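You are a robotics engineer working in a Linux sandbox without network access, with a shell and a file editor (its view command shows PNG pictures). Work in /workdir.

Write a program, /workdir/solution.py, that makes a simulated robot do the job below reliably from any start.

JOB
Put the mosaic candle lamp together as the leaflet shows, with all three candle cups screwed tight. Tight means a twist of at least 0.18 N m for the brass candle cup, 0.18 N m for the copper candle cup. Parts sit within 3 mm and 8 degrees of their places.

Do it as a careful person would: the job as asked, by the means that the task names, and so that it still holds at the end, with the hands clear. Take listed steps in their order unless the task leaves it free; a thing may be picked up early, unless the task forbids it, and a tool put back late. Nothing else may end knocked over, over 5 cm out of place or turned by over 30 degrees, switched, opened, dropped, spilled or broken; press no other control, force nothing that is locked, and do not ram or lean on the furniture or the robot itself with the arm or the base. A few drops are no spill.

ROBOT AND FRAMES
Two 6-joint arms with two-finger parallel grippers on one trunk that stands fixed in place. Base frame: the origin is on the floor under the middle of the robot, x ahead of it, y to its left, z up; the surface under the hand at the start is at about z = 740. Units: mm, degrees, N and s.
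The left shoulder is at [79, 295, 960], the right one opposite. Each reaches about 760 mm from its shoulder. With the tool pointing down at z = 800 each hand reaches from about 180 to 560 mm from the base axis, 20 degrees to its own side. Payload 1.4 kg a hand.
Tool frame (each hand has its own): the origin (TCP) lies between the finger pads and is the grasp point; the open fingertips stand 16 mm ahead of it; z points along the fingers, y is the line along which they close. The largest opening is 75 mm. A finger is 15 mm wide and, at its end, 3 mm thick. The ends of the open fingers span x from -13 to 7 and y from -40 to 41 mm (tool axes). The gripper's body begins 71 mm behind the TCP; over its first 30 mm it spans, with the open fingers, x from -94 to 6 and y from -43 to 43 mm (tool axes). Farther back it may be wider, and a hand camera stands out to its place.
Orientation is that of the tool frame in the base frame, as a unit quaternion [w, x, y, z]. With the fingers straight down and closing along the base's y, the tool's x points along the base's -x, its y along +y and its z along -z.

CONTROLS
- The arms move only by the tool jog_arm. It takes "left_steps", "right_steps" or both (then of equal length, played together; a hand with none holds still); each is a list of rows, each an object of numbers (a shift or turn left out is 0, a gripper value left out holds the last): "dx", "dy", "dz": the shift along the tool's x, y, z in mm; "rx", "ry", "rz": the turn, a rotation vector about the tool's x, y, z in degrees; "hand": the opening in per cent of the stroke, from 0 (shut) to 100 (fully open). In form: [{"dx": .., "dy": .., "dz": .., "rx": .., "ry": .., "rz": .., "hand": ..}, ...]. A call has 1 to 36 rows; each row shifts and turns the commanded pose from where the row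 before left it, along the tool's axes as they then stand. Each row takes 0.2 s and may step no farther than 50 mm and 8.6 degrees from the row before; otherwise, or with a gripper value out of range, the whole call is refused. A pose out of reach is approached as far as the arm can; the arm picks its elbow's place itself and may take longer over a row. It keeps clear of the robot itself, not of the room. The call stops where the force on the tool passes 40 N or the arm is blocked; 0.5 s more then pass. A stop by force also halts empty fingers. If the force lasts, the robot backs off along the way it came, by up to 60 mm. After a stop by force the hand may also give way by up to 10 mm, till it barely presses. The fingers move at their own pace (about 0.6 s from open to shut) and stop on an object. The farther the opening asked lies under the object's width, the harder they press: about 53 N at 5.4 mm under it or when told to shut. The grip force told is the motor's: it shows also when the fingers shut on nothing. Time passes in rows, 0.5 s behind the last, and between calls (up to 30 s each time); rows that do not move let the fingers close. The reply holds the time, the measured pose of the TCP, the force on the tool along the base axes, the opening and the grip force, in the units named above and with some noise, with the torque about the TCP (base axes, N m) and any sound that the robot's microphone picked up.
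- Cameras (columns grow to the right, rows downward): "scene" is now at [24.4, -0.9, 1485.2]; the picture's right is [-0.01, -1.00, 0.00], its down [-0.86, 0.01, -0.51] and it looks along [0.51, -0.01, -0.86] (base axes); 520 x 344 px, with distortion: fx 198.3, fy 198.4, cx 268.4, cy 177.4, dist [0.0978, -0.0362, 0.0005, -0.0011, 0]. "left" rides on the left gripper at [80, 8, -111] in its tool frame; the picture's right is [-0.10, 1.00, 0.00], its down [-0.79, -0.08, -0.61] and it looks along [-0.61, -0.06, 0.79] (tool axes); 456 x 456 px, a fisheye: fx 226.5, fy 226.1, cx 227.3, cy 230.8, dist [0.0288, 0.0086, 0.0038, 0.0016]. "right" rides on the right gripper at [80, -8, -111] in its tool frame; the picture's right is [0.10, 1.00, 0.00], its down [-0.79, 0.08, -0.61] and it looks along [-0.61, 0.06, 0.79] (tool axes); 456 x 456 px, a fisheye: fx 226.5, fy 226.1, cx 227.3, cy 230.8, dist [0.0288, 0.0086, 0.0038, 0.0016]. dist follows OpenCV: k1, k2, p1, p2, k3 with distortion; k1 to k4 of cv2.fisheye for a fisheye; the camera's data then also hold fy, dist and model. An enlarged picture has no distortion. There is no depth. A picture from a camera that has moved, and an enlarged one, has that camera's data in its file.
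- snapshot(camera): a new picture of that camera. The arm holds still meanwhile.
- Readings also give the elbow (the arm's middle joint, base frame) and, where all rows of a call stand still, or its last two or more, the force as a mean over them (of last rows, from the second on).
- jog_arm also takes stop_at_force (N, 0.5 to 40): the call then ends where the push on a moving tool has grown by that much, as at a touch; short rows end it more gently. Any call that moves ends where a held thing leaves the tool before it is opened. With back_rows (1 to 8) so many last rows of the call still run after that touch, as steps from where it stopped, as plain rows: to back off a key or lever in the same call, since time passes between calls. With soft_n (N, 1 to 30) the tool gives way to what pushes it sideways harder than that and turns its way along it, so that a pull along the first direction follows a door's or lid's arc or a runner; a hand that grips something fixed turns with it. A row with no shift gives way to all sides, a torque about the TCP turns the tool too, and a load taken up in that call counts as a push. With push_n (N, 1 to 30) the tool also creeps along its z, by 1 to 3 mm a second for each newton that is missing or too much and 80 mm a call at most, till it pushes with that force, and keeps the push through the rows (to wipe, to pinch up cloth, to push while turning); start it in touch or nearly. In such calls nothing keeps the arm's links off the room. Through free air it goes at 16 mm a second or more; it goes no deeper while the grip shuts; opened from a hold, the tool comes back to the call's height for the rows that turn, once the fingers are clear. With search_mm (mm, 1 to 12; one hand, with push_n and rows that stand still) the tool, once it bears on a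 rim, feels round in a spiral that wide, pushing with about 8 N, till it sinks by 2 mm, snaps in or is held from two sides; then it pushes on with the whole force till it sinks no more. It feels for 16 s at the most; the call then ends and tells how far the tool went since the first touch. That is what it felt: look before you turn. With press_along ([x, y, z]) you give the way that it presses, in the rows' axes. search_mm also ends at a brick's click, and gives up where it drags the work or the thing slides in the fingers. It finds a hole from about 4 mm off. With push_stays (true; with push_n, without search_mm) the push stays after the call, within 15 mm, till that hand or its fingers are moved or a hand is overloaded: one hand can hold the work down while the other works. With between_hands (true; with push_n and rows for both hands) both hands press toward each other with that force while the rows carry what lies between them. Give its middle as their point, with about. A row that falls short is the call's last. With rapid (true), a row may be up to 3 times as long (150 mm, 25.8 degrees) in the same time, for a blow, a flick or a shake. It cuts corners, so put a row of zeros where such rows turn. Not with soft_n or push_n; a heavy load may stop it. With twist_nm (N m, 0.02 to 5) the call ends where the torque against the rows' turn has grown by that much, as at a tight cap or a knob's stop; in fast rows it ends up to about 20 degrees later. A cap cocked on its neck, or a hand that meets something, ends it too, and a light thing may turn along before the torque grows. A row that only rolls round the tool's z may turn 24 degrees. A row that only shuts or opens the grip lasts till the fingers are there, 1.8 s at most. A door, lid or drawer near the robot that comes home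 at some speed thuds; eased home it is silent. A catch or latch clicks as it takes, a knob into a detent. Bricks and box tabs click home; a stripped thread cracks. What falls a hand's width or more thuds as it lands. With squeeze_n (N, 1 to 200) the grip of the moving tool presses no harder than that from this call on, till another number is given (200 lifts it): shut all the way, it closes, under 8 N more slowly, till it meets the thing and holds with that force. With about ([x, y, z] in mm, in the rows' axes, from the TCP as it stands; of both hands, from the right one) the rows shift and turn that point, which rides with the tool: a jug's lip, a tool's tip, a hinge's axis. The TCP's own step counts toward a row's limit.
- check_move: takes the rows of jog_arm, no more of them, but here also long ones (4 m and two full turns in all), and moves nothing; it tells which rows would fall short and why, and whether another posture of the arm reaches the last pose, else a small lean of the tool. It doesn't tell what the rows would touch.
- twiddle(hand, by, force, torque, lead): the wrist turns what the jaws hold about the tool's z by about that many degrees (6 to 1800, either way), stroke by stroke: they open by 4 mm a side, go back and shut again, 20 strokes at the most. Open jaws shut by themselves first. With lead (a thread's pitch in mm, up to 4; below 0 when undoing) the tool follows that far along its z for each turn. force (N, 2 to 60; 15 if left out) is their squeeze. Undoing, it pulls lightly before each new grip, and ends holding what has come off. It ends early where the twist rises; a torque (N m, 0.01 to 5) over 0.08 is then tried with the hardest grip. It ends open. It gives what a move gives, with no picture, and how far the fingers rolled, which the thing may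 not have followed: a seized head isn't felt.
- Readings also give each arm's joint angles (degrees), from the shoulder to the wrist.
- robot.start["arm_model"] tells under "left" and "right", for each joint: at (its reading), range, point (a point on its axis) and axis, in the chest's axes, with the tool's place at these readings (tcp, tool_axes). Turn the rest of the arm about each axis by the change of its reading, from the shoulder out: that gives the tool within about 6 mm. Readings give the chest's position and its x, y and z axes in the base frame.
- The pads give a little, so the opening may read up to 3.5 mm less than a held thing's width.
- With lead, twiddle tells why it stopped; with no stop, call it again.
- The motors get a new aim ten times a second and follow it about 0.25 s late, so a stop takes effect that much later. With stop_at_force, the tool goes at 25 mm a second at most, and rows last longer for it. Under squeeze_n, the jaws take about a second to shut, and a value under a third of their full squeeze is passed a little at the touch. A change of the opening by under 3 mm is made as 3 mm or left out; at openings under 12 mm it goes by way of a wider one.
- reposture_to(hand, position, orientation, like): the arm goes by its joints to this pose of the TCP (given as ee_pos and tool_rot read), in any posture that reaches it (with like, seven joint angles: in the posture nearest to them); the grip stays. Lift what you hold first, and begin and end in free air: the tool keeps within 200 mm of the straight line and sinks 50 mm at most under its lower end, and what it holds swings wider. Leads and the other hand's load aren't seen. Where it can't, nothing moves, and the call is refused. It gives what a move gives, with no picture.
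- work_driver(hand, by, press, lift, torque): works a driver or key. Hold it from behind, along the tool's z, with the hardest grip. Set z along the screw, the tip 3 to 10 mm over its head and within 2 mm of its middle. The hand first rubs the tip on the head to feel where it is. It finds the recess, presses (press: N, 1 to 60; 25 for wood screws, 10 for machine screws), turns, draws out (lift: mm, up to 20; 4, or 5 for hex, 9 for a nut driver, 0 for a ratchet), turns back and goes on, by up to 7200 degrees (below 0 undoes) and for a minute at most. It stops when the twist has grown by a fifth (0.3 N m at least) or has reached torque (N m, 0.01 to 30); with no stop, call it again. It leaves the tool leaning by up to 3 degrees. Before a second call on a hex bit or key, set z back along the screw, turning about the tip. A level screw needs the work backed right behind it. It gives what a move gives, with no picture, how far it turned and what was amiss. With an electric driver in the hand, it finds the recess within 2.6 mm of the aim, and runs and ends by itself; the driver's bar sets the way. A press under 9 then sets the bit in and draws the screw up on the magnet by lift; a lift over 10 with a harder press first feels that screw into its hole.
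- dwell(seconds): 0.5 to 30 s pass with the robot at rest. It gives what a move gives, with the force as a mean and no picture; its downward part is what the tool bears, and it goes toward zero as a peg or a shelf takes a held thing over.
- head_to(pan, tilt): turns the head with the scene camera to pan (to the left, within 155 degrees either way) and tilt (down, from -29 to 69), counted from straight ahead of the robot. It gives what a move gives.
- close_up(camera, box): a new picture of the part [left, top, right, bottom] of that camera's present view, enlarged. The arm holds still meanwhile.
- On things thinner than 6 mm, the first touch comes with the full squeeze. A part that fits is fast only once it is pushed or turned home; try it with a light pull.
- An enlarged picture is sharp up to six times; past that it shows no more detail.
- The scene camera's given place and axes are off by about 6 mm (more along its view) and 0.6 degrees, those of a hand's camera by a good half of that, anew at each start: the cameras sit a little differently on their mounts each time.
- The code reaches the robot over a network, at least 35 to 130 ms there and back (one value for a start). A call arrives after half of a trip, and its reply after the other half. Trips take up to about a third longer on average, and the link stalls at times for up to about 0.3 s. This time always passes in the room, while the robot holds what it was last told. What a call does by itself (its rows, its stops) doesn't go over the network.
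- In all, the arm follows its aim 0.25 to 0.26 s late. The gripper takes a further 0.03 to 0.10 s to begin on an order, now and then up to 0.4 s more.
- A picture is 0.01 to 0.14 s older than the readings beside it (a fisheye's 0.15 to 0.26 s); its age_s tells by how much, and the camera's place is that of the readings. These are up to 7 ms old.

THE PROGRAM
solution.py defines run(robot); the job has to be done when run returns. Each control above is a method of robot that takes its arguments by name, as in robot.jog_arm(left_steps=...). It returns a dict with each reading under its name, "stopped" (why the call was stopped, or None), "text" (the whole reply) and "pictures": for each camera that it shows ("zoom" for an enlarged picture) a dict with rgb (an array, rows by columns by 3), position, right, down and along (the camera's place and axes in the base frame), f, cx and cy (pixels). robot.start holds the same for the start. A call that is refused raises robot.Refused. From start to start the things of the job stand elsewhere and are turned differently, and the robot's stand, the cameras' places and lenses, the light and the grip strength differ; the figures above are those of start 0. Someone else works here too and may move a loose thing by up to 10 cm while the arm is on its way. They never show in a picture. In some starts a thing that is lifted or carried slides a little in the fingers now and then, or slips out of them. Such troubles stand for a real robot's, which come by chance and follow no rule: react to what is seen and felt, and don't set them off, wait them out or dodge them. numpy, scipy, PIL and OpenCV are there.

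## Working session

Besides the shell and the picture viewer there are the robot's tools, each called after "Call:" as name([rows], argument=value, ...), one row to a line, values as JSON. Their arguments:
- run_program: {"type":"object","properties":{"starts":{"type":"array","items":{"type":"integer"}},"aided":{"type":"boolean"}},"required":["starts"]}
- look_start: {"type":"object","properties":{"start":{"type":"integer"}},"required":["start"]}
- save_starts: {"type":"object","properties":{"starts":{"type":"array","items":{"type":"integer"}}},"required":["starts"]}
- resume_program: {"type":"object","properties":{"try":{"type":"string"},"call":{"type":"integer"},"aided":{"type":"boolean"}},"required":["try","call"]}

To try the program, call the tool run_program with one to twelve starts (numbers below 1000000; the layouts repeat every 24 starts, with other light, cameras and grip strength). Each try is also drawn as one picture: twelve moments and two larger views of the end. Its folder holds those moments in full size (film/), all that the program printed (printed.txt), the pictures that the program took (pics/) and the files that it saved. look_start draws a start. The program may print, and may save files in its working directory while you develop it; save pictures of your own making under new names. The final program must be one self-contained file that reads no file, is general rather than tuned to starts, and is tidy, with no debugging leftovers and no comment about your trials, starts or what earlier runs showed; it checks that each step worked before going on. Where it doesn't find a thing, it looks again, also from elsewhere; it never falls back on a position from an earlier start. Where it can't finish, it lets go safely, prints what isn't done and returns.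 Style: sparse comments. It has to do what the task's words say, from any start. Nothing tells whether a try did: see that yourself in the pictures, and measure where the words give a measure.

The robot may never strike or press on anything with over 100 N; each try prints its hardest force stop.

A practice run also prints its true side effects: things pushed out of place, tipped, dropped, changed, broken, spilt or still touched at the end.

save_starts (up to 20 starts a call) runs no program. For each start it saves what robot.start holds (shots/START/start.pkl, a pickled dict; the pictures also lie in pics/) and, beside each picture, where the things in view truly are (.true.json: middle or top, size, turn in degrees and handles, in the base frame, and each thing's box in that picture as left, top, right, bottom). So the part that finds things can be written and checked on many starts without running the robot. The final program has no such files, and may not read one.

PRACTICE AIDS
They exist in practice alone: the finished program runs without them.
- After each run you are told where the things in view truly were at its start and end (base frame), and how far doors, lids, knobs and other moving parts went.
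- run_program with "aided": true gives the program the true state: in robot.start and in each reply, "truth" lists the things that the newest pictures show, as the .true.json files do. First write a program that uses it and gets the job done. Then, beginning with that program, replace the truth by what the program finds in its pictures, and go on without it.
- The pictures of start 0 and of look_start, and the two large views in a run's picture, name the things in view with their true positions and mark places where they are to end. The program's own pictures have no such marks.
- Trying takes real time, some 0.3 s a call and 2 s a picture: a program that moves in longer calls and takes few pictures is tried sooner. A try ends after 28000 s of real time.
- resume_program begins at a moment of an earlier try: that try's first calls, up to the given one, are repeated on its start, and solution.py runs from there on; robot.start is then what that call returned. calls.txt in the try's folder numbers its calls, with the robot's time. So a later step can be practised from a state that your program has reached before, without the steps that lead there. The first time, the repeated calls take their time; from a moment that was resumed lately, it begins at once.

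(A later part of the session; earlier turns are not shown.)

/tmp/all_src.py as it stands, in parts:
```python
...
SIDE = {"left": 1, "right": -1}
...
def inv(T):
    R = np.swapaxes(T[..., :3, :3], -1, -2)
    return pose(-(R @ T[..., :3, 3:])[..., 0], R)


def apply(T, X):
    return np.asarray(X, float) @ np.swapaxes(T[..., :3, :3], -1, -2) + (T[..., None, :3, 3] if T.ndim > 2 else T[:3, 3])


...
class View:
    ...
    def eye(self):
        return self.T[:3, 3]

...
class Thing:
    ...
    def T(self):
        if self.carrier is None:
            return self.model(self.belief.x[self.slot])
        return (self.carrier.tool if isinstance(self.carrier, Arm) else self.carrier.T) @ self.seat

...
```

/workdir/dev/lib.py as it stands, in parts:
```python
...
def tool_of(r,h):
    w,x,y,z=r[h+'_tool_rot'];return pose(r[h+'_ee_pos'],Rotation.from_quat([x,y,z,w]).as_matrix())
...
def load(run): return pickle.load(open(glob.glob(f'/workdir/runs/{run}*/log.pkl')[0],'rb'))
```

```bash
cd /workdir && cat src/90_job.py; cat build.sh; cat dev/trace_.py
```

```text
# ---------------------------------------------------------------- the job

TIGHT = .38  # N m over the wrist's own friction: twice what is asked, as the reading is rough
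THREAD = 3.2  # how far over its seat a cup rests before it is turned


class Job(Hands):
    def __init__(self, rig):
        super().__init__(rig)
        self.bar = next(thing for thing in self.missing if thing.kind == "bar")
        self.stacks, self.done, self.uncalibrated, self.slack_cup = {side: [] for side in (1, 0, -1)}, 0, list(rig.arms), None

    def fetch(self, thing, target=None, entry=None, keep_out=(), depth=0):
        """Gets a part into the right hand for the target, or else out of the way."""
        for _ in range(10):
            move = self.carry(thing, target, entry, keep_out)
            if move is None:
                blockers, space = self.crowding(thing)
                if blockers and depth < 3:
                    for other in blockers:
                        self.fetch(other, keep_out=[*keep_out, space], depth=depth + 1)
                elif thing is self.bar:
                    self.haul(thing)
                else:
                    break
            else:
                self.pick(thing, move)
                if move.final:
                    return move
                self.set_down(thing, move)
                if target is None:
                    return None
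        raise Trouble(f"no way to move the {thing}")

    def haul(self, thing):
        """Clears a way for the foot or the bar, and slides it."""
        for _ in range(8):
            move, blockers, space = self.drag_foot() if thing is self.foot else self.drag_bar(thing)
            if move is None:
                break
            if thing is self.foot:
                self.site = move.goal
                blockers += [other for other in self.trapped() if other not in blockers]
            if not blockers:
                return self.slide(thing, move)
            for other in blockers:
                self.fetch(other, keep_out=[space])
        raise Trouble(f"no way to slide the {thing}")

    def site_foot(self):
        """Brings the foot to where both arms reach the whole lamp."""
        if self.foot in self.missing:
            self.stale = True
            raise Trouble("the foot is not to be seen")
        self.site = self.foot.T
        self.square_rod()
        for _ in range(3):
            self.haul(self.foot)
            self.square_rod()
            if awkwardness(self.foot.T) < awkwardness(self.site) + 3:
                break
        self.site, self.foot.fitted = self.foot.T, True

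    def anchor(self, side):
        return self.bar if side else self.foot

    def seat_for(self, side, z):
        """A place on the lamp, in its anchor's frame."""
        if side:
            return pose([np.sign(self.bar.T[1, 0]) * side * ARM_REACH, 0, z - self.bar.seat[2, 3]])
        return inv(self.foot.T) @ across(self.foot.T) @ up(z)

    def look_at_lamp(self, arm, side, top, tries=2):
        anchor = self.anchor(side)
        T = anchor.T @ self.seat_for(side, 0)
        low = [-34, -34, min(top - 30, 114 if side else 159)] if side or len(self.stacks[0]) > 3 else [-66, -66, 0]
        frame = np.vstack([apply(T, box_corners(low, np.abs(low))[::2]), apply(T, box_corners([-15, -15, top], [15, 15, top]))])
        return self.look(arm, anchor, self.stacks[side], frame, apply(T, [0, 0, top]), tries)

    def inspect(self, arm, thing, side, z):
        """A part's pose as it is seen on the lamp, and that pose counted from its seat."""
        anchor, (low, high) = self.anchor(side), EXTENT[thing.kind]
        home, below = anchor.T @ self.seat_for(side, z), [each for each in (anchor, *self.stacks[side]) if each is not thing]
        view = arm.close_up(apply(home, box_corners(np.minimum(low, -30) * [1, 1, .3] - 8, np.maximum(high, 30) + 8)))
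        doubt = (2, 2, 3, .02, .02, .02) if side else (1.5, 1.5, 1, .003, .003, .002)
        base = Fit([view], [body for each in below for body in each.bodies], home[:3, 3], doubt, 7,
                   self.others(thing, *below) + solids(thing.kind, home))
        home = base.M @ home if base.match > .5 else home
        fit = max((Fit([view], solids(thing.kind, up(height) @ home), home[:3, 3], (2, 2, 3, .04, .04, .05), 4, self.others(thing))
                   for height in (0, 5, 10, 16)), key=lambda fit: fit.match)
        seen = fit.M @ fit.bodies[0][1]
        return (seen, inv(home) @ seen) if fit.match > .45 and fit.count > 35 else (None, None)

    def confirm(self, thing, side, z, arm=None):
        """Looks, from other places too if need be, whether a part sits where it belongs."""
        anchor, perch = self.anchor(side), None
        thing.carrier, thing.seat = anchor, self.seat_for(side, z)
        for yaws in [()] * bool(arm) + [(-15, 0, 15), (45, 60, 75), (-45, -60, -75)]:
            if yaws:
                arm = self.viewpoint(self.nearest_arms(thing), thing, yaws, [0, 15, 30], [90, 120, 150, 180])
            if arm:
                self.look_at_lamp(arm, side, z + HEIGHT[thing.kind])
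                seen, off = self.inspect(arm, thing, side, z)
                if seen is not None:
                    if norm(off[:2, 3]) < 3.5 and off[2, 3] < 3.5 + THREAD * (thing.kind == "cup") and lean(off) < 7:
                        return self.enrol(thing, side, z, seen)
                    perch = seen
        if perch is None:
            self.lose(thing)
        else:
            base = pose([*perch[:2, 3], TABLE]) @ spin(2, heading(perch[:3, 0]))
            thing.put(base, inv(base) @ perch)
        raise Trouble(f"the {thing} is not in its place")

    def enrol(self, thing, side, z, seen):
        thing.fitted = True
        if thing is self.bar:
            thing.put(seen, up(z), 1.5)
        else:
            self.stacks[side].append(thing)
        if thing.kind == "cup":
            self.slack_cup = thing
        else:
            self.done += 1

    def aside(self, arm, tool, points):
        """The pose nearest to the given one from which the load does not hide the points."""
        view, rows = arm.blind_view(), self.rows()
        shifts = np.array([(x, y, 0) for x in range(-72, 73, 8) for y in range(-72, 73, 8)])
        for T in pose(shifts[np.argsort(norm(shifts, axis=1))]) @ tool:
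            X = apply(arm.tool @ inv(T), points)
            if (view.shows(X).all() and not any(hides(shape, apply(inv(P), X), apply(inv(P), view.eye)).any() for shape, P in arm.load.bodies)
                    and effort(arm, T[None], arm.gap, rows, [0])[0] < NEVER
                    and clearance(carried(SKIN[arm.load.kind], T[None] @ arm.load.seat), rows)[0] > 4):
                return T
        return tool

    def seek(self, arm):
        """Feels round for the hole, and follows it down."""
        down = -arm.read[2, :3]
        arm.play([], rest=3, push_n=3, search_mm=4, press_along=[float(d) for d in down])

    def present(self, thing, move, side, z, top):
        """Brings the held part over its place; gives the tool's pose at which it would be home."""
        arm, anchor, seat, entry = move.arm, self.anchor(side), self.seat_for(side, z), top - z
        mouth = apply(anchor.T @ seat @ up(entry), box_corners([-9, -9, -6], [9, 9, 0]))
        self.hover(arm, self.aside(arm, up(entry + 22) @ self.placing(thing, move, anchor.T @ seat), mouth), move.grip.opening)
        self.check_load(arm)
        anchor.loosen(1.5)
        if self.look_at_lamp(arm, side, top) is None:
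            self.stale = True
            raise Trouble("the lamp is not where it was")
        self.go(arm, up(entry + 20) @ self.placing(thing, move, anchor.T @ seat))
        arm.settle(up(entry + 14) @ righted(move.place, thing, anchor.T @ seat), 1.5)
        seen = self.look_at_lamp(arm, side, top, 1)
        self.check_load(arm)
        return righted(move.place, thing, (anchor.T if seen is None else seen) @ seat)

    def thread_on(self, arm, place, entry):
        left = arm.lower(up(entry - 6) @ place, 2) + entry - 6
        for _ in range(4):
            if left < entry - 3:
                left = arm.lower(up(-5) @ place, 4, .3) - 5
            if arm.load is self.bar and 3 < left < 18:
                left = self.key_bar(arm, place)
            if left < 3:
                return
            self.seek(arm)
            left = (arm.tool - place)[2, 3]
        raise Trouble(f"the {arm.load} does not go on")

    def key_bar(self, arm, place):
        """Turns the bar to and fro on the rod's shoulder till its square hole takes."""
        for angle in rad([6, -6, 12, -12, 19, -19, 26, -26, 33, -33, 40, -40]):
            turned = nudge(np.r_[np.zeros(5), angle], self.foot.middle) @ place
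            arm.settle(up(16) @ turned, 2, 2)
            left = arm.lower(up(-5) @ turned, 3, .3) - 5
            if left < 3:
                self.rig.belief.x[self.foot.slot[2]] += angle
                break
        return left

    def set_on_stud(self, arm, place, side, z):
        """Lowers a cup onto its thread. The bar tips under a push, so only a look tells whether it has entered."""
        for attempt in range(5):
            arm.lower(up(1) @ place, 2)
            seen, off = self.inspect(arm, arm.load, side, z)
            if seen is not None and off[2, 3] < THREAD + 2.5 and norm(off[:2, 3]) < 2.5:
                return
            if seen is None or attempt % 2:
                self.seek(arm)
            else:
                place = pose((seen @ inv(off) - seen)[:3, 3] * [1, 1, 0] + (arm.tool - place)[:3, 3] * [1, 1, 0]) @ place
                arm.settle(up(16) @ place, 1.5)
        raise Trouble(f"the {arm.load} does not go on")

    def step(self, kind, colour, side, z, top):
        for thing in self.missing:
            if thing.bound_for == (side, z):
                thing.bound_for = None
                self.missing.remove(thing)
                self.things.append(thing)
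                return self.confirm(thing, side, z)
        choice = [thing for thing in self.loose() if (thing.kind, thing.colour) == (kind, colour)]
        if not choice:
            self.stale = True
            raise Trouble(f"no {colour} {kind} is to be seen")
        thing = max(choice, key=lambda thing: (thing.raised, side * thing.T[1, 3]))
        move = self.fetch(thing, self.anchor(side).T @ self.seat_for(side, z), top - z + 22)
        arm, thing.bound_for = move.arm, (side, z)
        place = self.present(thing, move, side, z, top)
        if kind == "cup":
            self.set_on_stud(arm, place, side, z)
        else:
            self.thread_on(arm, place, top - z)
        thing.carrier, thing.seat, thing.bound_for = self.anchor(side), self.seat_for(side, z), None
        self.let_go(arm)
        self.confirm(thing, side, z, arm)

    def widest_stroke(self, cup):
        """The arm that can turn the cup farthest in one go, and the headings from and to which."""
        yaws, rows, best = np.arange(-176, 177, 4.0), self.rows([cup], self.lamp()), (0, None, 0, 0)
        poses = cup.T @ up(28) @ spin(2, -heading(cup.T[:3, 0])) @ aimed(rad(yaws), 0)
        for arm in self.nearest_arms(cup):
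            q, room = arm.solve(poses)
            free = (effort(arm, poses, 42, rows, [0, 35]) < NEVER) & (room > 3) & (np.abs(q[:, 5]) < Q_HIGH[5] - rad(8))
            for usable, run in itertools.groupby(zip(free, yaws), lambda each: each[0]):
                run = [yaw for _, yaw in run]
                if usable and run[-1] - run[0] > best[0] + 20:
                    best = run[-1] - run[0], arm, run[-1], run[0]
        if best[1] is None:
            raise Trouble(f"no room to turn the {cup}")
        return best[1:]

    def tighten(self, arm, T):
        """Twists with the hardest grip; tells whether the cup bore that, and how far the hand has turned."""
        arm.roll(T, 8, rest=3)
        idle, turned = arm.reading("ft_torque")[2], 8
        arm.fingers(0, squeeze_n=200, rest=4)
        while True:
            arm.roll(T @ spin(2, rad(turned)), 5, rest=3)
            torque, turned = arm.reading("ft_torque")[2] - idle, turned + 5
            if torque > TIGHT or torque < (turned - 13) * .008 or turned > 50:
                return torque > TIGHT, turned

    def square_bar(self, arm, T):
        """Tightening has swung the bar to the end of its play; this swings it back, by the cup at T."""
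        rod = self.foot.T
        angle = np.clip(wrap(heading(rod[:3, 0]) - heading((T - rod)[:3, 3]), np.pi / 2), 0, rad(6))
        turn = nudge(np.r_[np.zeros(5), angle], rod[:3, 3])
        arm.fingers(0, squeeze_n=12, rest=4)
        arm.settle(turn @ T)
        self.bar.put(turn @ self.bar.T, self.bar.seat, 1.5)

    def screw(self, cup, side, z):
        """Runs a cup down with a light grip, which slips when it is home, and then tightens it."""
        arm, first, last = self.widest_stroke(cup)
        self.use(arm)
        self.hover(arm, pose(cup.T[:3, 3] + 63 * EZ) @ aimed(rad(first), 0), 42)
        tight, total = False, 0
        while total < 2600:
            self.anchor(side).loosen(2)
            self.look_at_lamp(arm, side, z + HEIGHT["cup"])
            seen, off = self.inspect(arm, cup, side, z)
            if seen is None:
                raise Trouble(f"the {cup} is not to be seen on its stud")
            T, turned = pose([*seen[:2, 3], TABLE + z + 28]) @ aimed(rad(first), 0), 0
            arm.settle(T, 2, 3)
            if tight:
                if off[2, 3] > 2:
                    raise Trouble(f"the {cup} binds before it is home")
                if side < 0:
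                    self.square_bar(arm, T)
                self.slack_cup, self.done = None, self.done + 1
                return self.let_go(arm)
            if off[2, 3] < .8 or total > 1000:
                tight, turned = self.tighten(arm, T)
            if not tight:
                arm.fingers(0, squeeze_n=12, rest=4)
                if arm.gap < 20 or arm.roll(T @ spin(2, rad(turned)), first - last - turned, 1.5):
                    raise Trouble(f"the {cup} does not turn")
                total, turned = total + first - last, first - last
            arm.fingers(42, rest=2)
            arm.roll(T @ spin(2, rad(turned)), -turned, -1.5 * (not tight), rest=2)
        raise Trouble(f"the {cup} does not get tight")

    def advance(self):
        for arm in self.rig.arms:
            self.unload(arm)
        if self.stale:
            self.survey()
        if self.uncalibrated:
            self.calibrate(self.uncalibrated[0])
            del self.uncalibrated[0]
        elif not self.foot.fitted:
            self.site_foot()
        elif self.slack_cup:
            self.screw(self.slack_cup, *STEPS[self.done][2:4])
        else:
            self.step(*STEPS[self.done])

    def assemble(self):
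        """Works through the leaflet; whatever goes wrong is tidied up, looked at anew and tried again."""
        setbacks = 0
        while self.done < len(STEPS):
            try:
                self.advance()
                setbacks = 0
            except Trouble:
                setbacks += 1
                if setbacks > 9:
                    raise

    def withdraw(self):
        for arm in self.rig.arms:
            for task in (self.unload, self.park):
                with contextlib.suppress(Trouble):
                    task(arm)


def run(robot):
    job = Job(Rig(robot))
    try:
        job.assemble()
        print("The lamp is put together and its three cups are tight.")
    except Trouble as trouble:
        print(f"Stopped: {trouble}. Not done:", ", ".join(f"{colour} {kind}" for kind, colour, *_ in STEPS[job.done:]))
    job.withdraw()
#!/bin/bash
# build.sh final | dev | resume STATE.pkl
cd /workdir
if [ "$1" = final ]; then cat src/*.py > solution.py; python3 -m py_compile solution.py; wc solution.py; exit; fi
d=/workdir/snap/$(date +%m%d_%H%M%S); mkdir -p $d; cat src/*.py > $d/all_src.py; cp dev/lib.py dev/exp.py dev/trace_.py $d/
if [ "$1" = dev ]; then B="tap,_=begin(robot);job=Job(Rig(tap))"; else B="tap,job=begin(robot,'$(realpath $2)')"; fi
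cat > solution.py <<EOF
import sys
sys.path.insert(0,'$d')
from trace_ import *
def run(robot):
    $B
    ${3:-pass}
    finish(tap,job)
EOF
python3 -c "import solution" && echo built $d
from exp import *
import lib
def wrap_method(cls,name,after):
    f=getattr(cls,name)
    def g(self,*a,**k):
        r=f(self,*a,**k);after(self,r,*a,**k);return r
    setattr(cls,name,g)
STATE=dict(n=0,tap=None,pics=True)
def calls(): return len(STATE['tap'].log)-1+STATE.get('base',0)
_init=Fit.__init__
def fit_init(self,views,bodies,pivot,prior,search=0,fixed=(),moving=(),start=HERE):
    _init(self,views,bodies,pivot,prior,search,fixed,moving,start)
    if isinstance(views[0],Chart): return
    fr=sys._getframe(1)
    while fr.f_code.co_name in('__init__','<listcomp>'): fr=fr.f_back
    who=fr.f_code.co_name;th=fr.f_locals.get('thing','')
    STATE['n']+=1;tag='%04d_%d_%s'%(calls(),STATE['n'],who)
    say('  fit',tag,th,'m%.2f'%self.match,'n',self.count,'s%.0f'%search,tw(twist(self.M,self.pivot)))
    if STATE['pics'] and who!='square_rod':
        os.makedirs('fits',exist_ok=True)
        im=draw(views[0],moved(self.M,bodies),list(fixed)+moved(self.M,moving),sc=1.5);cv2.imwrite('fits/'+tag+'.jpg',im[...,::-1],[1,80])
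Fit.__init__=fit_init
_lower=Arm.lower
def lower(self,goal,*a,**k):
    rec=[];sh=self.shift
    def shift(A,B,**o):
        z=self.tool[2,3];r=sh(A,B,**o);rec.append('%.1f/%.1f'%((A-B)[2,3],z-self.tool[2,3]));return r
    self.shift=shift
    try: r=_lower(self,goal,*a,**k)
    finally: del self.shift
    say('  lower',calls(),' '.join(rec),'left %.1f'%r,'miss',tw(twist(self.tool@inv(goal),goal[:3,3])),'F',self.reading('wrist_force'));return r
Arm.lower=lower
def tl(T): return '%d/%d'%(deg(heading(-T[:3,0])),-deg(np.arcsin(T[2,0])))
def truth_of(thing):
    tr=[t for t in STATE['tap'].truth or [] if kind_of(t['name'])==thing.kind]
    if not tr: return None
    t=min(tr,key=lambda t:norm(np.array(t['centre'])-thing.middle));return np.round(np.array(t['centre'])-thing.middle,1),t['yaw'],t['tilt']
def before(cls,name,fn):
    f=getattr(cls,name)
    def g(self,*a,**k):
        fn(self,*a,**k);return f(self,*a,**k)
    setattr(cls,name,g)
before(Hands,'take',lambda s,t,m:say('TAKE',calls(),t,t.middle.round(),m.arm.name,tl(t.T@m.hold),'>',tl(m.place if m.place.ndim==2 else m.place[-1]),m.goal[:3,3].round(),'w',m.grip.width,'cost %.0f'%m.cost))
wrap_method(Hands,'take',lambda s,r,t,m:say('  took','gap',m.arm.gap,'truth',truth_of(t)))
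wrap_method(Hands,'set_down',lambda s,r,t,m:say('  set',t,'truth',truth_of(t)))
wrap_method(Bench,'in_hand',lambda s,r,a:say('  seat',r,'gap',a.gap,'mid',apply(a.load.seat,[0,0,HEIGHT[a.load.kind]/2]),'lean %.1f'%lean(a.load.T)))
wrap_method(Bench,'survey',lambda s,r:say('SURVEY',calls(),len(s.things),'missing',[str(t) for t in s.missing]))
_ti=Trouble.__init__
Trouble.__init__=lambda s,*a:(_ti(s,*a),say('TROUBLE',calls(),*a))[0]
def checkpoint(job,name):
    rig=job.rig;tap=rig.robot;rig.robot=None;pickle.dump((job,calls()),open(f'state_{name}.pkl','wb'));rig.robot=tap;say('CHECKPOINT',name,'call',calls())
def begin(robot,path=None,pics=True):
    tap=STATE['tap']=Tap(robot);STATE['pics']=pics
    if path is None: return tap,None
    job,STATE['base']=pickle.load(open(path,'rb'));job.rig.robot=tap;job.__dict__.setdefault('stale',False);[a.__dict__.setdefault('way_out',(0,75)) for a in job.rig.arms];return tap,job
def _seek(s,r,a): say('  seek',calls(),[l for l in s.rig.reply['text'].split('\n') if 'first touch' in l or 'felt' in l],'gap',a.gap)
wrap_method(Job,'seek',_seek)
wrap_method(Bench,'square_rod',lambda s,r:say('  square',deg(heading(s.foot.T[:3,0])),truth_of(s.foot)))
def lamp_truth(job):
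    tr=STATE['tap'].truth or [];f=[t for t in tr if 'foot' in t['name']]
    if f: say('  LAMP',f[0]['centre'],f[0]['yaw'],f[0]['tilt'],[(kind_of(t['name']),*np.round(np.array(t['centre'])-[*f[0]['centre'][:2],740],1).tolist(),t['tilt']) for t in tr if t['centre'][2]>775 and norm(np.array(t['centre'][:2])-f[0]['centre'][:2])<115 and t is not f[0]])
def _slide(s,t,m): STATE['mark']=len(STATE['tap'].log)
def _slid(s,r,t,m):
    h=m.arm.name;L=[r for n,a,r in STATE['tap'].log[STATE['mark']:] if n=='jog_arm' and r[h+'_grip_force']>5]
    if L:
        T0=tool_of(L[0],h);say('  slid',' | '.join('z%.0f t%.0f F%.0f,%.0f'%((tool_of(r,h)-T0)[2,3],lean(tool_of(r,h)@inv(T0)),np.hypot(*r[h+'_wrist_force'][:2]),r[h+'_wrist_force'][2]) for r in L[::2]),'goal',m.goal[:2,3],deg(heading(m.goal[:3,0])),'is',t.T[:2,3],truth_of(t))
before(Hands,'slide',_slide);wrap_method(Hands,'slide',_slid)
def _insp(s,r,arm,t,side,z): say('  inspect',calls(),t,None if r[0] is None else (r[1][:3,3].round(1),round(float(lean(r[1])),1)))
wrap_method(Job,'inspect',_insp)
def _tight(s,r,arm,T):
    L=STATE['tap'].log[-(int(r[1]-8)//5+2):];say('  tighten',r,[x[2][arm.name+'_ft_torque'][2] for x in L],apply(inv(arm.tool),T[:3,3]).round(1))
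wrap_method(Job,'tighten',_tight)
def _roll(s,r,T,by,*a,**k):
    if by>60: say('  stroke',by,'Mz',s.reading('ft_torque')[2],apply(inv(s.tool),T[:3,3]).round(1),'gap',s.gap,s.reading('grip_force'))
wrap_method(Arm,'roll',_roll)
_adv=Job.advance
def advance(job):
    import traceback
    try: _adv(job)
    except Trouble: raise
    except Exception: say('CRASH',traceback.format_exc());raise
    lamp_truth(job);name='%02d%s'%(job.done,'u%d'%len(job.uncalibrated) if not job.foot.fitted else 's' if job.slack_cup else '')
    say('TIME',job.rig.reply['time']);checkpoint(job,name)
Job.advance=advance
def finish(tap,job):
    try: job.assemble();say('DONE')
    except Trouble as t: say('GAVE UP',t)
    finally:
        try: job.withdraw();lamp_truth(job)
        finally: tap.save()
```

```bash
cd /workdir && cat dev/exp.py dev/lib.py dev/replay.py dev/lowers.py dev/alarm.py; ls runs | tail -12
```

```text
from lib import *
import json,time
class Tap:
    def __init__(s,robot): s.robot=robot;s.times=[];s.t0=time.time();s.start=robot.start;s.Refused=robot.Refused;s.log=[('start',{},robot.start)];s.truth=robot.start.get('truth')
    def __getattr__(s,n):
        def f(**k):
            t0=time.time();r=getattr(s.robot,n)(**k);s.times.append((n,time.time()-t0));s.log.append((n,k,{**r,'pictures':{c:{a:b for a,b in v.items() if a!='rgb'} for c,v in r.get('pictures',{}).items()}}));s.truth=r.get('truth') or s.truth
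            if r.get('stopped'): say('   STOP',len(s.log)-1,n,r['stopped'])
            return r
        return f
    def save(s): say('TIMES total %.0f cpu %.0f'%(time.time()-s.t0,time.process_time()),{n:(sum(m==n for m,t in s.times),round(sum(t for m,t in s.times if m==n))) for n in dict(s.times)});pickle.dump(s.log,open('log.pkl','wb'))
def say(*a):
    with open('notes.txt','a') as f: print(*a,file=f)
def things_from_truth(rig,truth):
    out=[]
    for t in truth:
        k=kind_of(t['name']);seat=HERE;x=[*t['centre'][:2],rad(t['yaw'])]
        if k=='cup': seat=up(13.5)@spin(1,rad(88))@up(-17)
        th=Thing(rig.belief,k,t['name'].split()[0],x,seat,(.6,.6,.02));out.append(th)
    return out
def tw(v): return np.r_[v[:3],deg(v[3:])].round(2)
def show(name,views,bodies,M=HERE,others=()):
    save([draw(v,moved(M,bodies),others,sc=1.5) for v in views],name+'.png')
def freeze(rig,th,name='state'):
    tap=rig.robot;rig.robot=None;pickle.dump((rig,th),open(name+'.pkl','wb'));rig.robot=tap;say('FROZEN',name,'at call',len(tap.log)-1)
def thaw(tap,path):
    rig,th=pickle.load(open(path,'rb'));rig.robot=tap;return rig,th
class X:
    def __init__(s,rig,th): s.rig,s.th,s.b,s.tap=rig,th,rig.belief,rig.robot
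    def near(s,kind,p=(0,0)): return min([t for t in s.th if t.kind==kind],key=lambda t:norm(t.T[:2,3]-p))
    def look(s,arm,t,name,search=0,bodies=None,pts=None,pivot=None,learn=True):
        v=arm.close_up(t.corners(search+4) if pts is None else pts);B=bodies or t.bodies
        oth=[x for o in s.th if o is not t and (bodies is None or o.carrier is not t) for x in o.bodies]
        f=sight(s.b,[v],t,B,t.middle if pivot is None else pivot,oth,search);show(name,[v],B,f.M,oth)
        say('look',name,'%.2f'%f.match,tw(f.lesson[2]),'sd',tw(np.sqrt(np.diag(f.cov))))
        if f.match>.4 and learn: s.b.learn(*f.lesson)
        return f
    def held(s,arm,t,name,sd=(2,2,2,.03,.03,.03)):
        v=arm.close_up(t.corners(5));f=Fit([v],t.bodies,t.middle,sd,4);show(name,[v],t.bodies,f.M);say('held',name,'%.2f'%f.match,tw(twist(f.M,t.middle)))
        if f.match>.4: t.seat=inv(arm.tool)@f.M@t.T
    def go(s,arm,T):
        q,room=arm.solve(T);assert room>1,(room,deg(q));arm.sweep([q])
    def truth(s,k): return [(t['centre'],t['yaw'],t['tilt']) for t in s.tap.truth if k in t['name']]
    def state(s,arm,T,tag=''): say(tag,'miss',tw(twist(arm.tool@inv(T),T[:3,3])),'F',arm.reading('wrist_force'),arm.reading('ft_torque'),'gap',arm.gap)
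import glob,pickle,os,sys
_file=os.path.join(os.path.dirname(os.path.abspath(__file__)),'all_src.py')
if os.path.exists(_file): _src=open(_file).read()
else:
    _src=''.join(open(f).read() for f in sorted(glob.glob('/workdir/src/*.py')));_file='/tmp/all_src.py';open(_file,'w').write(_src)
exec(compile(_src,_file,'exec'))
np.set_printoptions(precision=2,suppress=True,linewidth=170)
def kind_of(n): return [k for k in ('pan','ball','bell','column','cup','candle','shade','foot','bar') if k in n and 'leaflet' not in n].__add__([None])[0]
def tool_of(r,h):
    w,x,y,z=r[h+'_tool_rot'];return pose(r[h+'_ee_pos'],Rotation.from_quat([x,y,z,w]).as_matrix())
def true_pose(t):
    k=kind_of(t['name']);T=pose([*t['centre'][:2],740.])@spin(2,rad(t['yaw']))
    return T
def draw(v,bodies,others=(),sc=2,im=None,col=(255,0,255)):
    if im is None: im=cv2.resize(v.rgb,None,fx=sc,fy=sc,interpolation=cv2.INTER_CUBIC)
    E=outline(v,bodies,others)
    for u in v.project(E[:,:3]): cv2.circle(im,tuple(np.round(((u+.5)*sc-.5)*16).astype(int)),16,col,-1,cv2.LINE_AA,4)
    return im
def moved(M,B): return [(s,M@T) for s,T in B]
def crop(im,u,n=640):
    x=int(np.clip(u[0]-n/2,0,max(0,im.shape[1]-n)));y=int(np.clip(u[1]-n/2,0,max(0,im.shape[0]-n)));return im[y:y+n,x:x+n]
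def save(ims,f='/tmp/a.png',cols=3):
    h=max(i.shape[0] for i in ims);w=max(i.shape[1] for i in ims);W=np.zeros((h*((len(ims)+cols-1)//cols),w*min(cols,len(ims)),3),np.uint8)
    for k,i in enumerate(ims): W[k//cols*h:k//cols*h+i.shape[0],k%cols*w:k%cols*w+i.shape[1]]=i
    cv2.imwrite(f,W[...,::-1])
def load(run): return pickle.load(open(glob.glob(f'/workdir/runs/{run}*/log.pkl')[0],'rb'))
"""Replays a run offline with the run's own snapshot of the source."""
import sys,re,glob,os,pickle
RUN=glob.glob('/workdir/runs/%s*'%sys.argv[1])[0]
SNAP=re.search(r"insert\(0,'(.*)'\)",open(RUN+'/solution.py').read())[1]
sys.path.insert(0,SNAP)
from lib import *
import lib
class End(BaseException): pass
class Player:
    class Refused(Exception): pass
    def __init__(s,at=0,stop=10**9):
        s.log=pickle.load(open(RUN+'/log.pkl','rb'));s.i=at;s.stop=stop;s.start=s.log[0][2]
        files=sorted((f for f in glob.glob(RUN+'/pics/*.png') if not os.path.basename(f).startswith('000')),key=lambda f:int(os.path.basename(f).split('_')[0]))
        idx=[i for i,x in enumerate(s.log) if i and x[2].get('pictures')];assert len(idx)==len(files),(len(idx),len(files));s.file=dict(zip(idx,files))
    def reply(s,i):
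        r=dict(s.log[i][2]);r['pictures']={c:{**v,'rgb':cv2.imread(s.file[i])[...,::-1].copy()} for c,v in r.get('pictures',{}).items()};return r
    def __getattr__(s,n):
        def f(**k):
            s.i+=1
            if s.i>=min(len(s.log),s.stop): raise End
            assert s.log[s.i][0]==n,(s.i,n,s.log[s.i][0])
            return s.reply(s.i)
        return f
def job_at(state=None,stop=10**9):
    if state is None: p=Player(0,stop);return p,Job(Rig(p))
    job,at=pickle.load(open(RUN+'/state_%s.pkl'%state,'rb'));p=job.rig.robot=Player(at,stop);return p,job
def play(job):
    try: job.assemble()
    except (End,Trouble) as e: print('end',job.rig.robot.i,repr(e))
def tw(v): return np.r_[v[:3],deg(v[3:])].round(2)
from lib import *
import re
want=sys.argv[2].split(',')
for f in sorted(glob.glob('/workdir/runs/%s*/notes.txt'%sys.argv[1])):
    L=pickle.load(open(f.replace('notes.txt','log.pkl'),'rb'));kind=None
    for l in open(f):
        if l.startswith('TAKE'): kind=l.split()[3];took=False
        if l.startswith('  took'): took=True
        m=re.match(r'  lower (\d+) (.*) left (\S+) miss \[(.*)\] F',l)
        if m and (kind in want and took or 'take' in want and not took):
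            n=int(m[1]);st=m[2].split();o=[]
            for s,(nm,k,r) in zip(st,L[n-len(st)+1:n+1]):
                h='left' if 'left_steps' in k else 'right';o.append('%s:%.0f'%(s.split('/')[1],r[h+'_wrist_force'][2]))
            p=r[h+'_ee_pos']
            print(f.split('/')[-2][-2:],n,kind,'L' if abs(p[1])<140 and p[2]>800 else 'T',' '.join(o[-11:]),'left',m[3],'xy',np.array(m[4].split(),float)[:2].round(1))
import sys;sys.path.insert(0,'/workdir/dev')
from replay import *
p,job=job_at(sys.argv[2] if sys.argv[2]!='-' else None,int(sys.argv[3]))
g=Bench.glance;ci=Chart.__init__;last={}
def init(s,v): ci(s,v);last['c']=s
Chart.__init__=init
def glance(s,arm,spot):
    n=len(s.alarms)
    try: g(s,arm,spot)
    except Trouble:
        c=last['c'];im=c.rgb.copy();A=np.array(s.alarms[n:]);print(p.i,A.mean(0).round(),spot.round())
        known=c.draw([PLATFORM,*s.others()]);cv2.drawContours(im,cv2.findContours(known,cv2.RETR_LIST,cv2.CHAIN_APPROX_NONE)[0],-1,(255,255,0),1)
        cv2.drawContours(im,cv2.findContours(c.solid.astype(np.uint8),cv2.RETR_LIST,cv2.CHAIN_APPROX_NONE)[0],-1,(0,255,0),1)
        U=c.project(A)
        for u in U: cv2.circle(im,tuple(u.astype(int)),2,(255,0,255),-1)
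        cv2.imwrite('/tmp/al_%s_%d.png'%(sys.argv[1][-1],p.i),crop(im,U.mean(0),400)[...,::-1]);raise
Bench.glance=glance
play(job)
023_start3
024_start3
025_start3
026_start3
027_start0
027_start1
027_start2
027_start4
027_start5
027_start6
027_start7
027_start8
```

```bash
cd /workdir/dev && cat > /tmp/mount.py <<'EOF'
import sys;sys.path.insert(0,'/workdir/dev')
from lib import *
for run in sorted(glob.glob('/workdir/runs/027*')):
    L=pickle.load(open(run+'/log.pkl','rb'))
    for h in('left','right'):
        A=[];B=[];last=None;Rm=[]
        for n,k,r in L:
            if h+'_ee_pos' in r: last=r
            if n=='snapshot' and k['camera']==h or n=='close_up' and k['camera']==h:
                p=list(r['pictures'].values())[0];T=tool_of(last,h)
                A.append(np.c_[T[:3,:3],np.eye(3)]);B.append(np.array(p['position'])-T[:3,3]);Rm.append(T[:3,:3].T@np.c_[p['right'],p['down'],p['along']])
        if len(A)<10: continue
        A=np.vstack(A);B=np.concatenate(B);x=np.linalg.lstsq(A,B,rcond=None)[0]
        Rm=Rotation.from_matrix(np.array(Rm));m=Rm.mean()
        p=L[0][2]['pictures'][h];T=tool_of(L[0][2],h);R0=Rotation.from_matrix(T[:3,:3].T@np.c_[p['right'],p['down'],p['along']])
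        print(run[-6:],h,x.round(2),'res',(A@x-B).std().round(2),'rot',m.as_rotvec(degrees=True).round(2),'sd',(Rm*m.inv()).as_rotvec(degrees=True).std(0).round(2),'first',(R0*m.inv()).as_rotvec(degrees=True).round(2),'bias0',(p['position']-apply(T,[80.4,7.87*SIDE[h],-110.87])).round(2))
print([ (n,list(r.keys())) for n,k,r in L if n=='close_up'][0])
print([ (n,list(r.keys()),r['text']) for n,k,r in L if n=='jog_arm'][30])
EOF
python3 /tmp/mount.py
```

```text
start0 left [  80.48    7.93 -110.88    0.82   -1.04    0.02] res 0.17 rot [-28.43 -31.38  91.74] sd [0.05 0.05 0.05] first [0.05 0.05 0.1 ] bias0 [ 0.89 -0.8  -0.12]
start0 right [  80.37   -7.94 -110.71    0.15   -1.06   -0.04] res 0.19 rot [-30.55 -27.68  81.07] sd [0.03 0.05 0.05] first [-0.   -0.   -0.02] bias0 [-0.14 -1.04 -0.28]
start1 left [  80.34    7.93 -110.8     0.46   -1.02    0.15] res 0.19 rot [-28.39 -31.31  91.74] sd [0.04 0.09 0.06] first [ 0.04 -0.07 -0.07] bias0 [ 0.33 -1.   -0.47]
start1 right [  80.     -7.8  -110.41   -0.04   -0.91   -0.27] res 0.18 rot [-30.55 -27.69  81.04] sd [0.05 0.05 0.05] first [ 0.01 -0.   -0.08] bias0 [ 0.6  -1.02 -0.53]
start2 left [  80.39    7.85 -110.96    0.48    0.68   -0.06] res 0.18 rot [-28.48 -31.36  91.74] sd [0.08 0.07 0.06] first [ 0.1  -0.15  0.05] bias0 [ 0.4   0.96 -0.16]
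start2 right [  80.4    -7.88 -110.93    0.65    0.3    -0.28] res 0.17 rot [-30.58 -27.73  81.04] sd [0.06 0.08 0.05] first [ 0.   -0.02 -0.01] bias0 [ 0.7   0.58 -0.03]
start4 left [  80.4     7.89 -110.91   -0.19    0.93   -0.06] res 0.2 rot [-28.42 -31.39  91.77] sd [0.06 0.06 0.05] first [ 0.11  0.04 -0.01] bias0 [-0.26  1.04  0.09]
start4 right [  80.39   -7.85 -110.91    0.28    0.81   -0.32] res 0.18 rot [-30.54 -27.72  81.1 ] sd [0.07 0.06 0.06] first [-0.02  0.02 -0.03] bias0 [ 0.25  0.8  -0.24]
start5 left [  80.41    7.86 -110.87   -0.92   -0.03    0.  ] res 0.18 rot [-28.43 -31.35  91.79] sd [0.06 0.06 0.05] first [-0.03  0.06 -0.04] bias0 [-0.94 -0.15  0.02]
start5 right [  80.44   -7.89 -110.86   -0.7     0.44   -0.29] res 0.19 rot [-30.55 -27.72  81.15] sd [0.06 0.07 0.05] first [-0.03 -0.03  0.04] bias0 [-0.8   0.6  -0.19]
start6 left [  80.42    7.85 -110.91    1.13   -0.34   -0.01] res 0.19 rot [-28.48 -31.38  91.79] sd [0.08 0.08 0.05] first [-0.02 -0.02 -0.  ] bias0 [ 1.16 -0.3   0.29]
start6 right [  80.37   -7.93 -110.82    0.52   -0.77   -0.29] res 0.17 rot [-30.62 -27.75  81.1 ] sd [0.09 0.05 0.06] first [-0.05 -0.01  0.07] bias0 [ 0.76 -0.78  0.06]
start7 left [  80.43    7.87 -110.83   -0.49   -1.21    0.11] res 0.18 rot [-28.47 -31.34  91.74] sd [0.05 0.05 0.05] first [ 0.04  0.01 -0.1 ] bias0 [-0.85 -1.48  0.34]
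start7 right [  80.39   -7.89 -110.92   -0.9    -0.62   -0.43] res 0.17 rot [-30.58 -27.7   81.08] sd [0.05 0.05 0.05] first [-0.08  0.04  0.01] bias0 [-0.97 -0.74 -0.34]
start8 left [  80.44    7.85 -110.85   -0.17    1.21    0.06] res 0.17 rot [-28.47 -31.33  91.68] sd [0.06 0.05 0.04] first [-0.02  0.04  0.02] bias0 [-0.12  1.09 -0.07]
start8 right [  80.41   -7.9  -110.85    0.37    0.95   -0.36] res 0.19 rot [-30.59 -27.68  81.01] sd [0.06 0.05 0.05] first [ 0.05 -0.01  0.04] bias0 [ 0.27  0.92 -0.46]
('close_up', ['stopped', 'text', '3.08 times; it has an f, cx and cy of its own', 'truth', 'pictures'])
('jog_arm', ['stopped', 'text', 'time', 'left_ee_pos', 'left_tool_rot', 'left_wrist_force', 'left_mean force', 'left_ft_torque', 'left_finger_gap', 'left_grip_force', 'left_joint angles', 'left_elbow', 'right_ee_pos', 'right_tool_rot', 'right_wrist_force', 'right_mean force', 'right_ft_torque', 'right_finger_gap', 'right_grip_force', 'right_joint angles', 'right_elbow', "left joints allow a turn about the tool's z of", 'chest position', 'chest axes', 'head pan, tilt', 'truth', 'pictures'], "time: 149.3\nleft_ee_pos: [335.3, 343.3, 780.8]\nleft_tool_rot: [0.109, 0.023, 0.994, -0.016]\nleft_wrist_force: [-0.3, 0.4, 0.3]\nleft_mean force: [-0.07, -0.69, 1.38]\nleft_ft_torque: [-0.02, 0.03, 0.01]\nleft_finger_gap: 16.8\nleft_grip_force: 12.4\nleft_joint angles: [-9.6, 17.8, 0.0, 133.6, 16.6, 85.8, -11.8]\nleft_elbow: [159.0, 317.0, 1211.0]\nright_ee_pos: [228.8, -486.3, 1050.3]\nright_tool_rot: [0.186, 0.364, 0.91, -0.067]\nright_wrist_force: [0.8, -0.7, -0.6]\nright_mean force: [0.13, -0.23, -0.09]\nright_ft_torque: [-0.05, -0.03, -0.02]\nright_finger_gap: 60.0\nright_grip_force: 0.1\nright_joint angles: [-48.8, -13.7, 0.0, 100.7, 70.3, 87.3, -4.6]\nright_elbow: [32.1,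 -267.8, 1217.1]\nleft joints allow a turn about the tool's z of: [110.0, -140.0]\nchest position: [-0.0, -0.1, 959.9]\nchest axes: [[1.0, 0.0, 0.0], [0.0, 1.0, 0.0], [0.0, 0.0, 1.0]]\nhead pan, tilt: [0.0, 57.9]")
```

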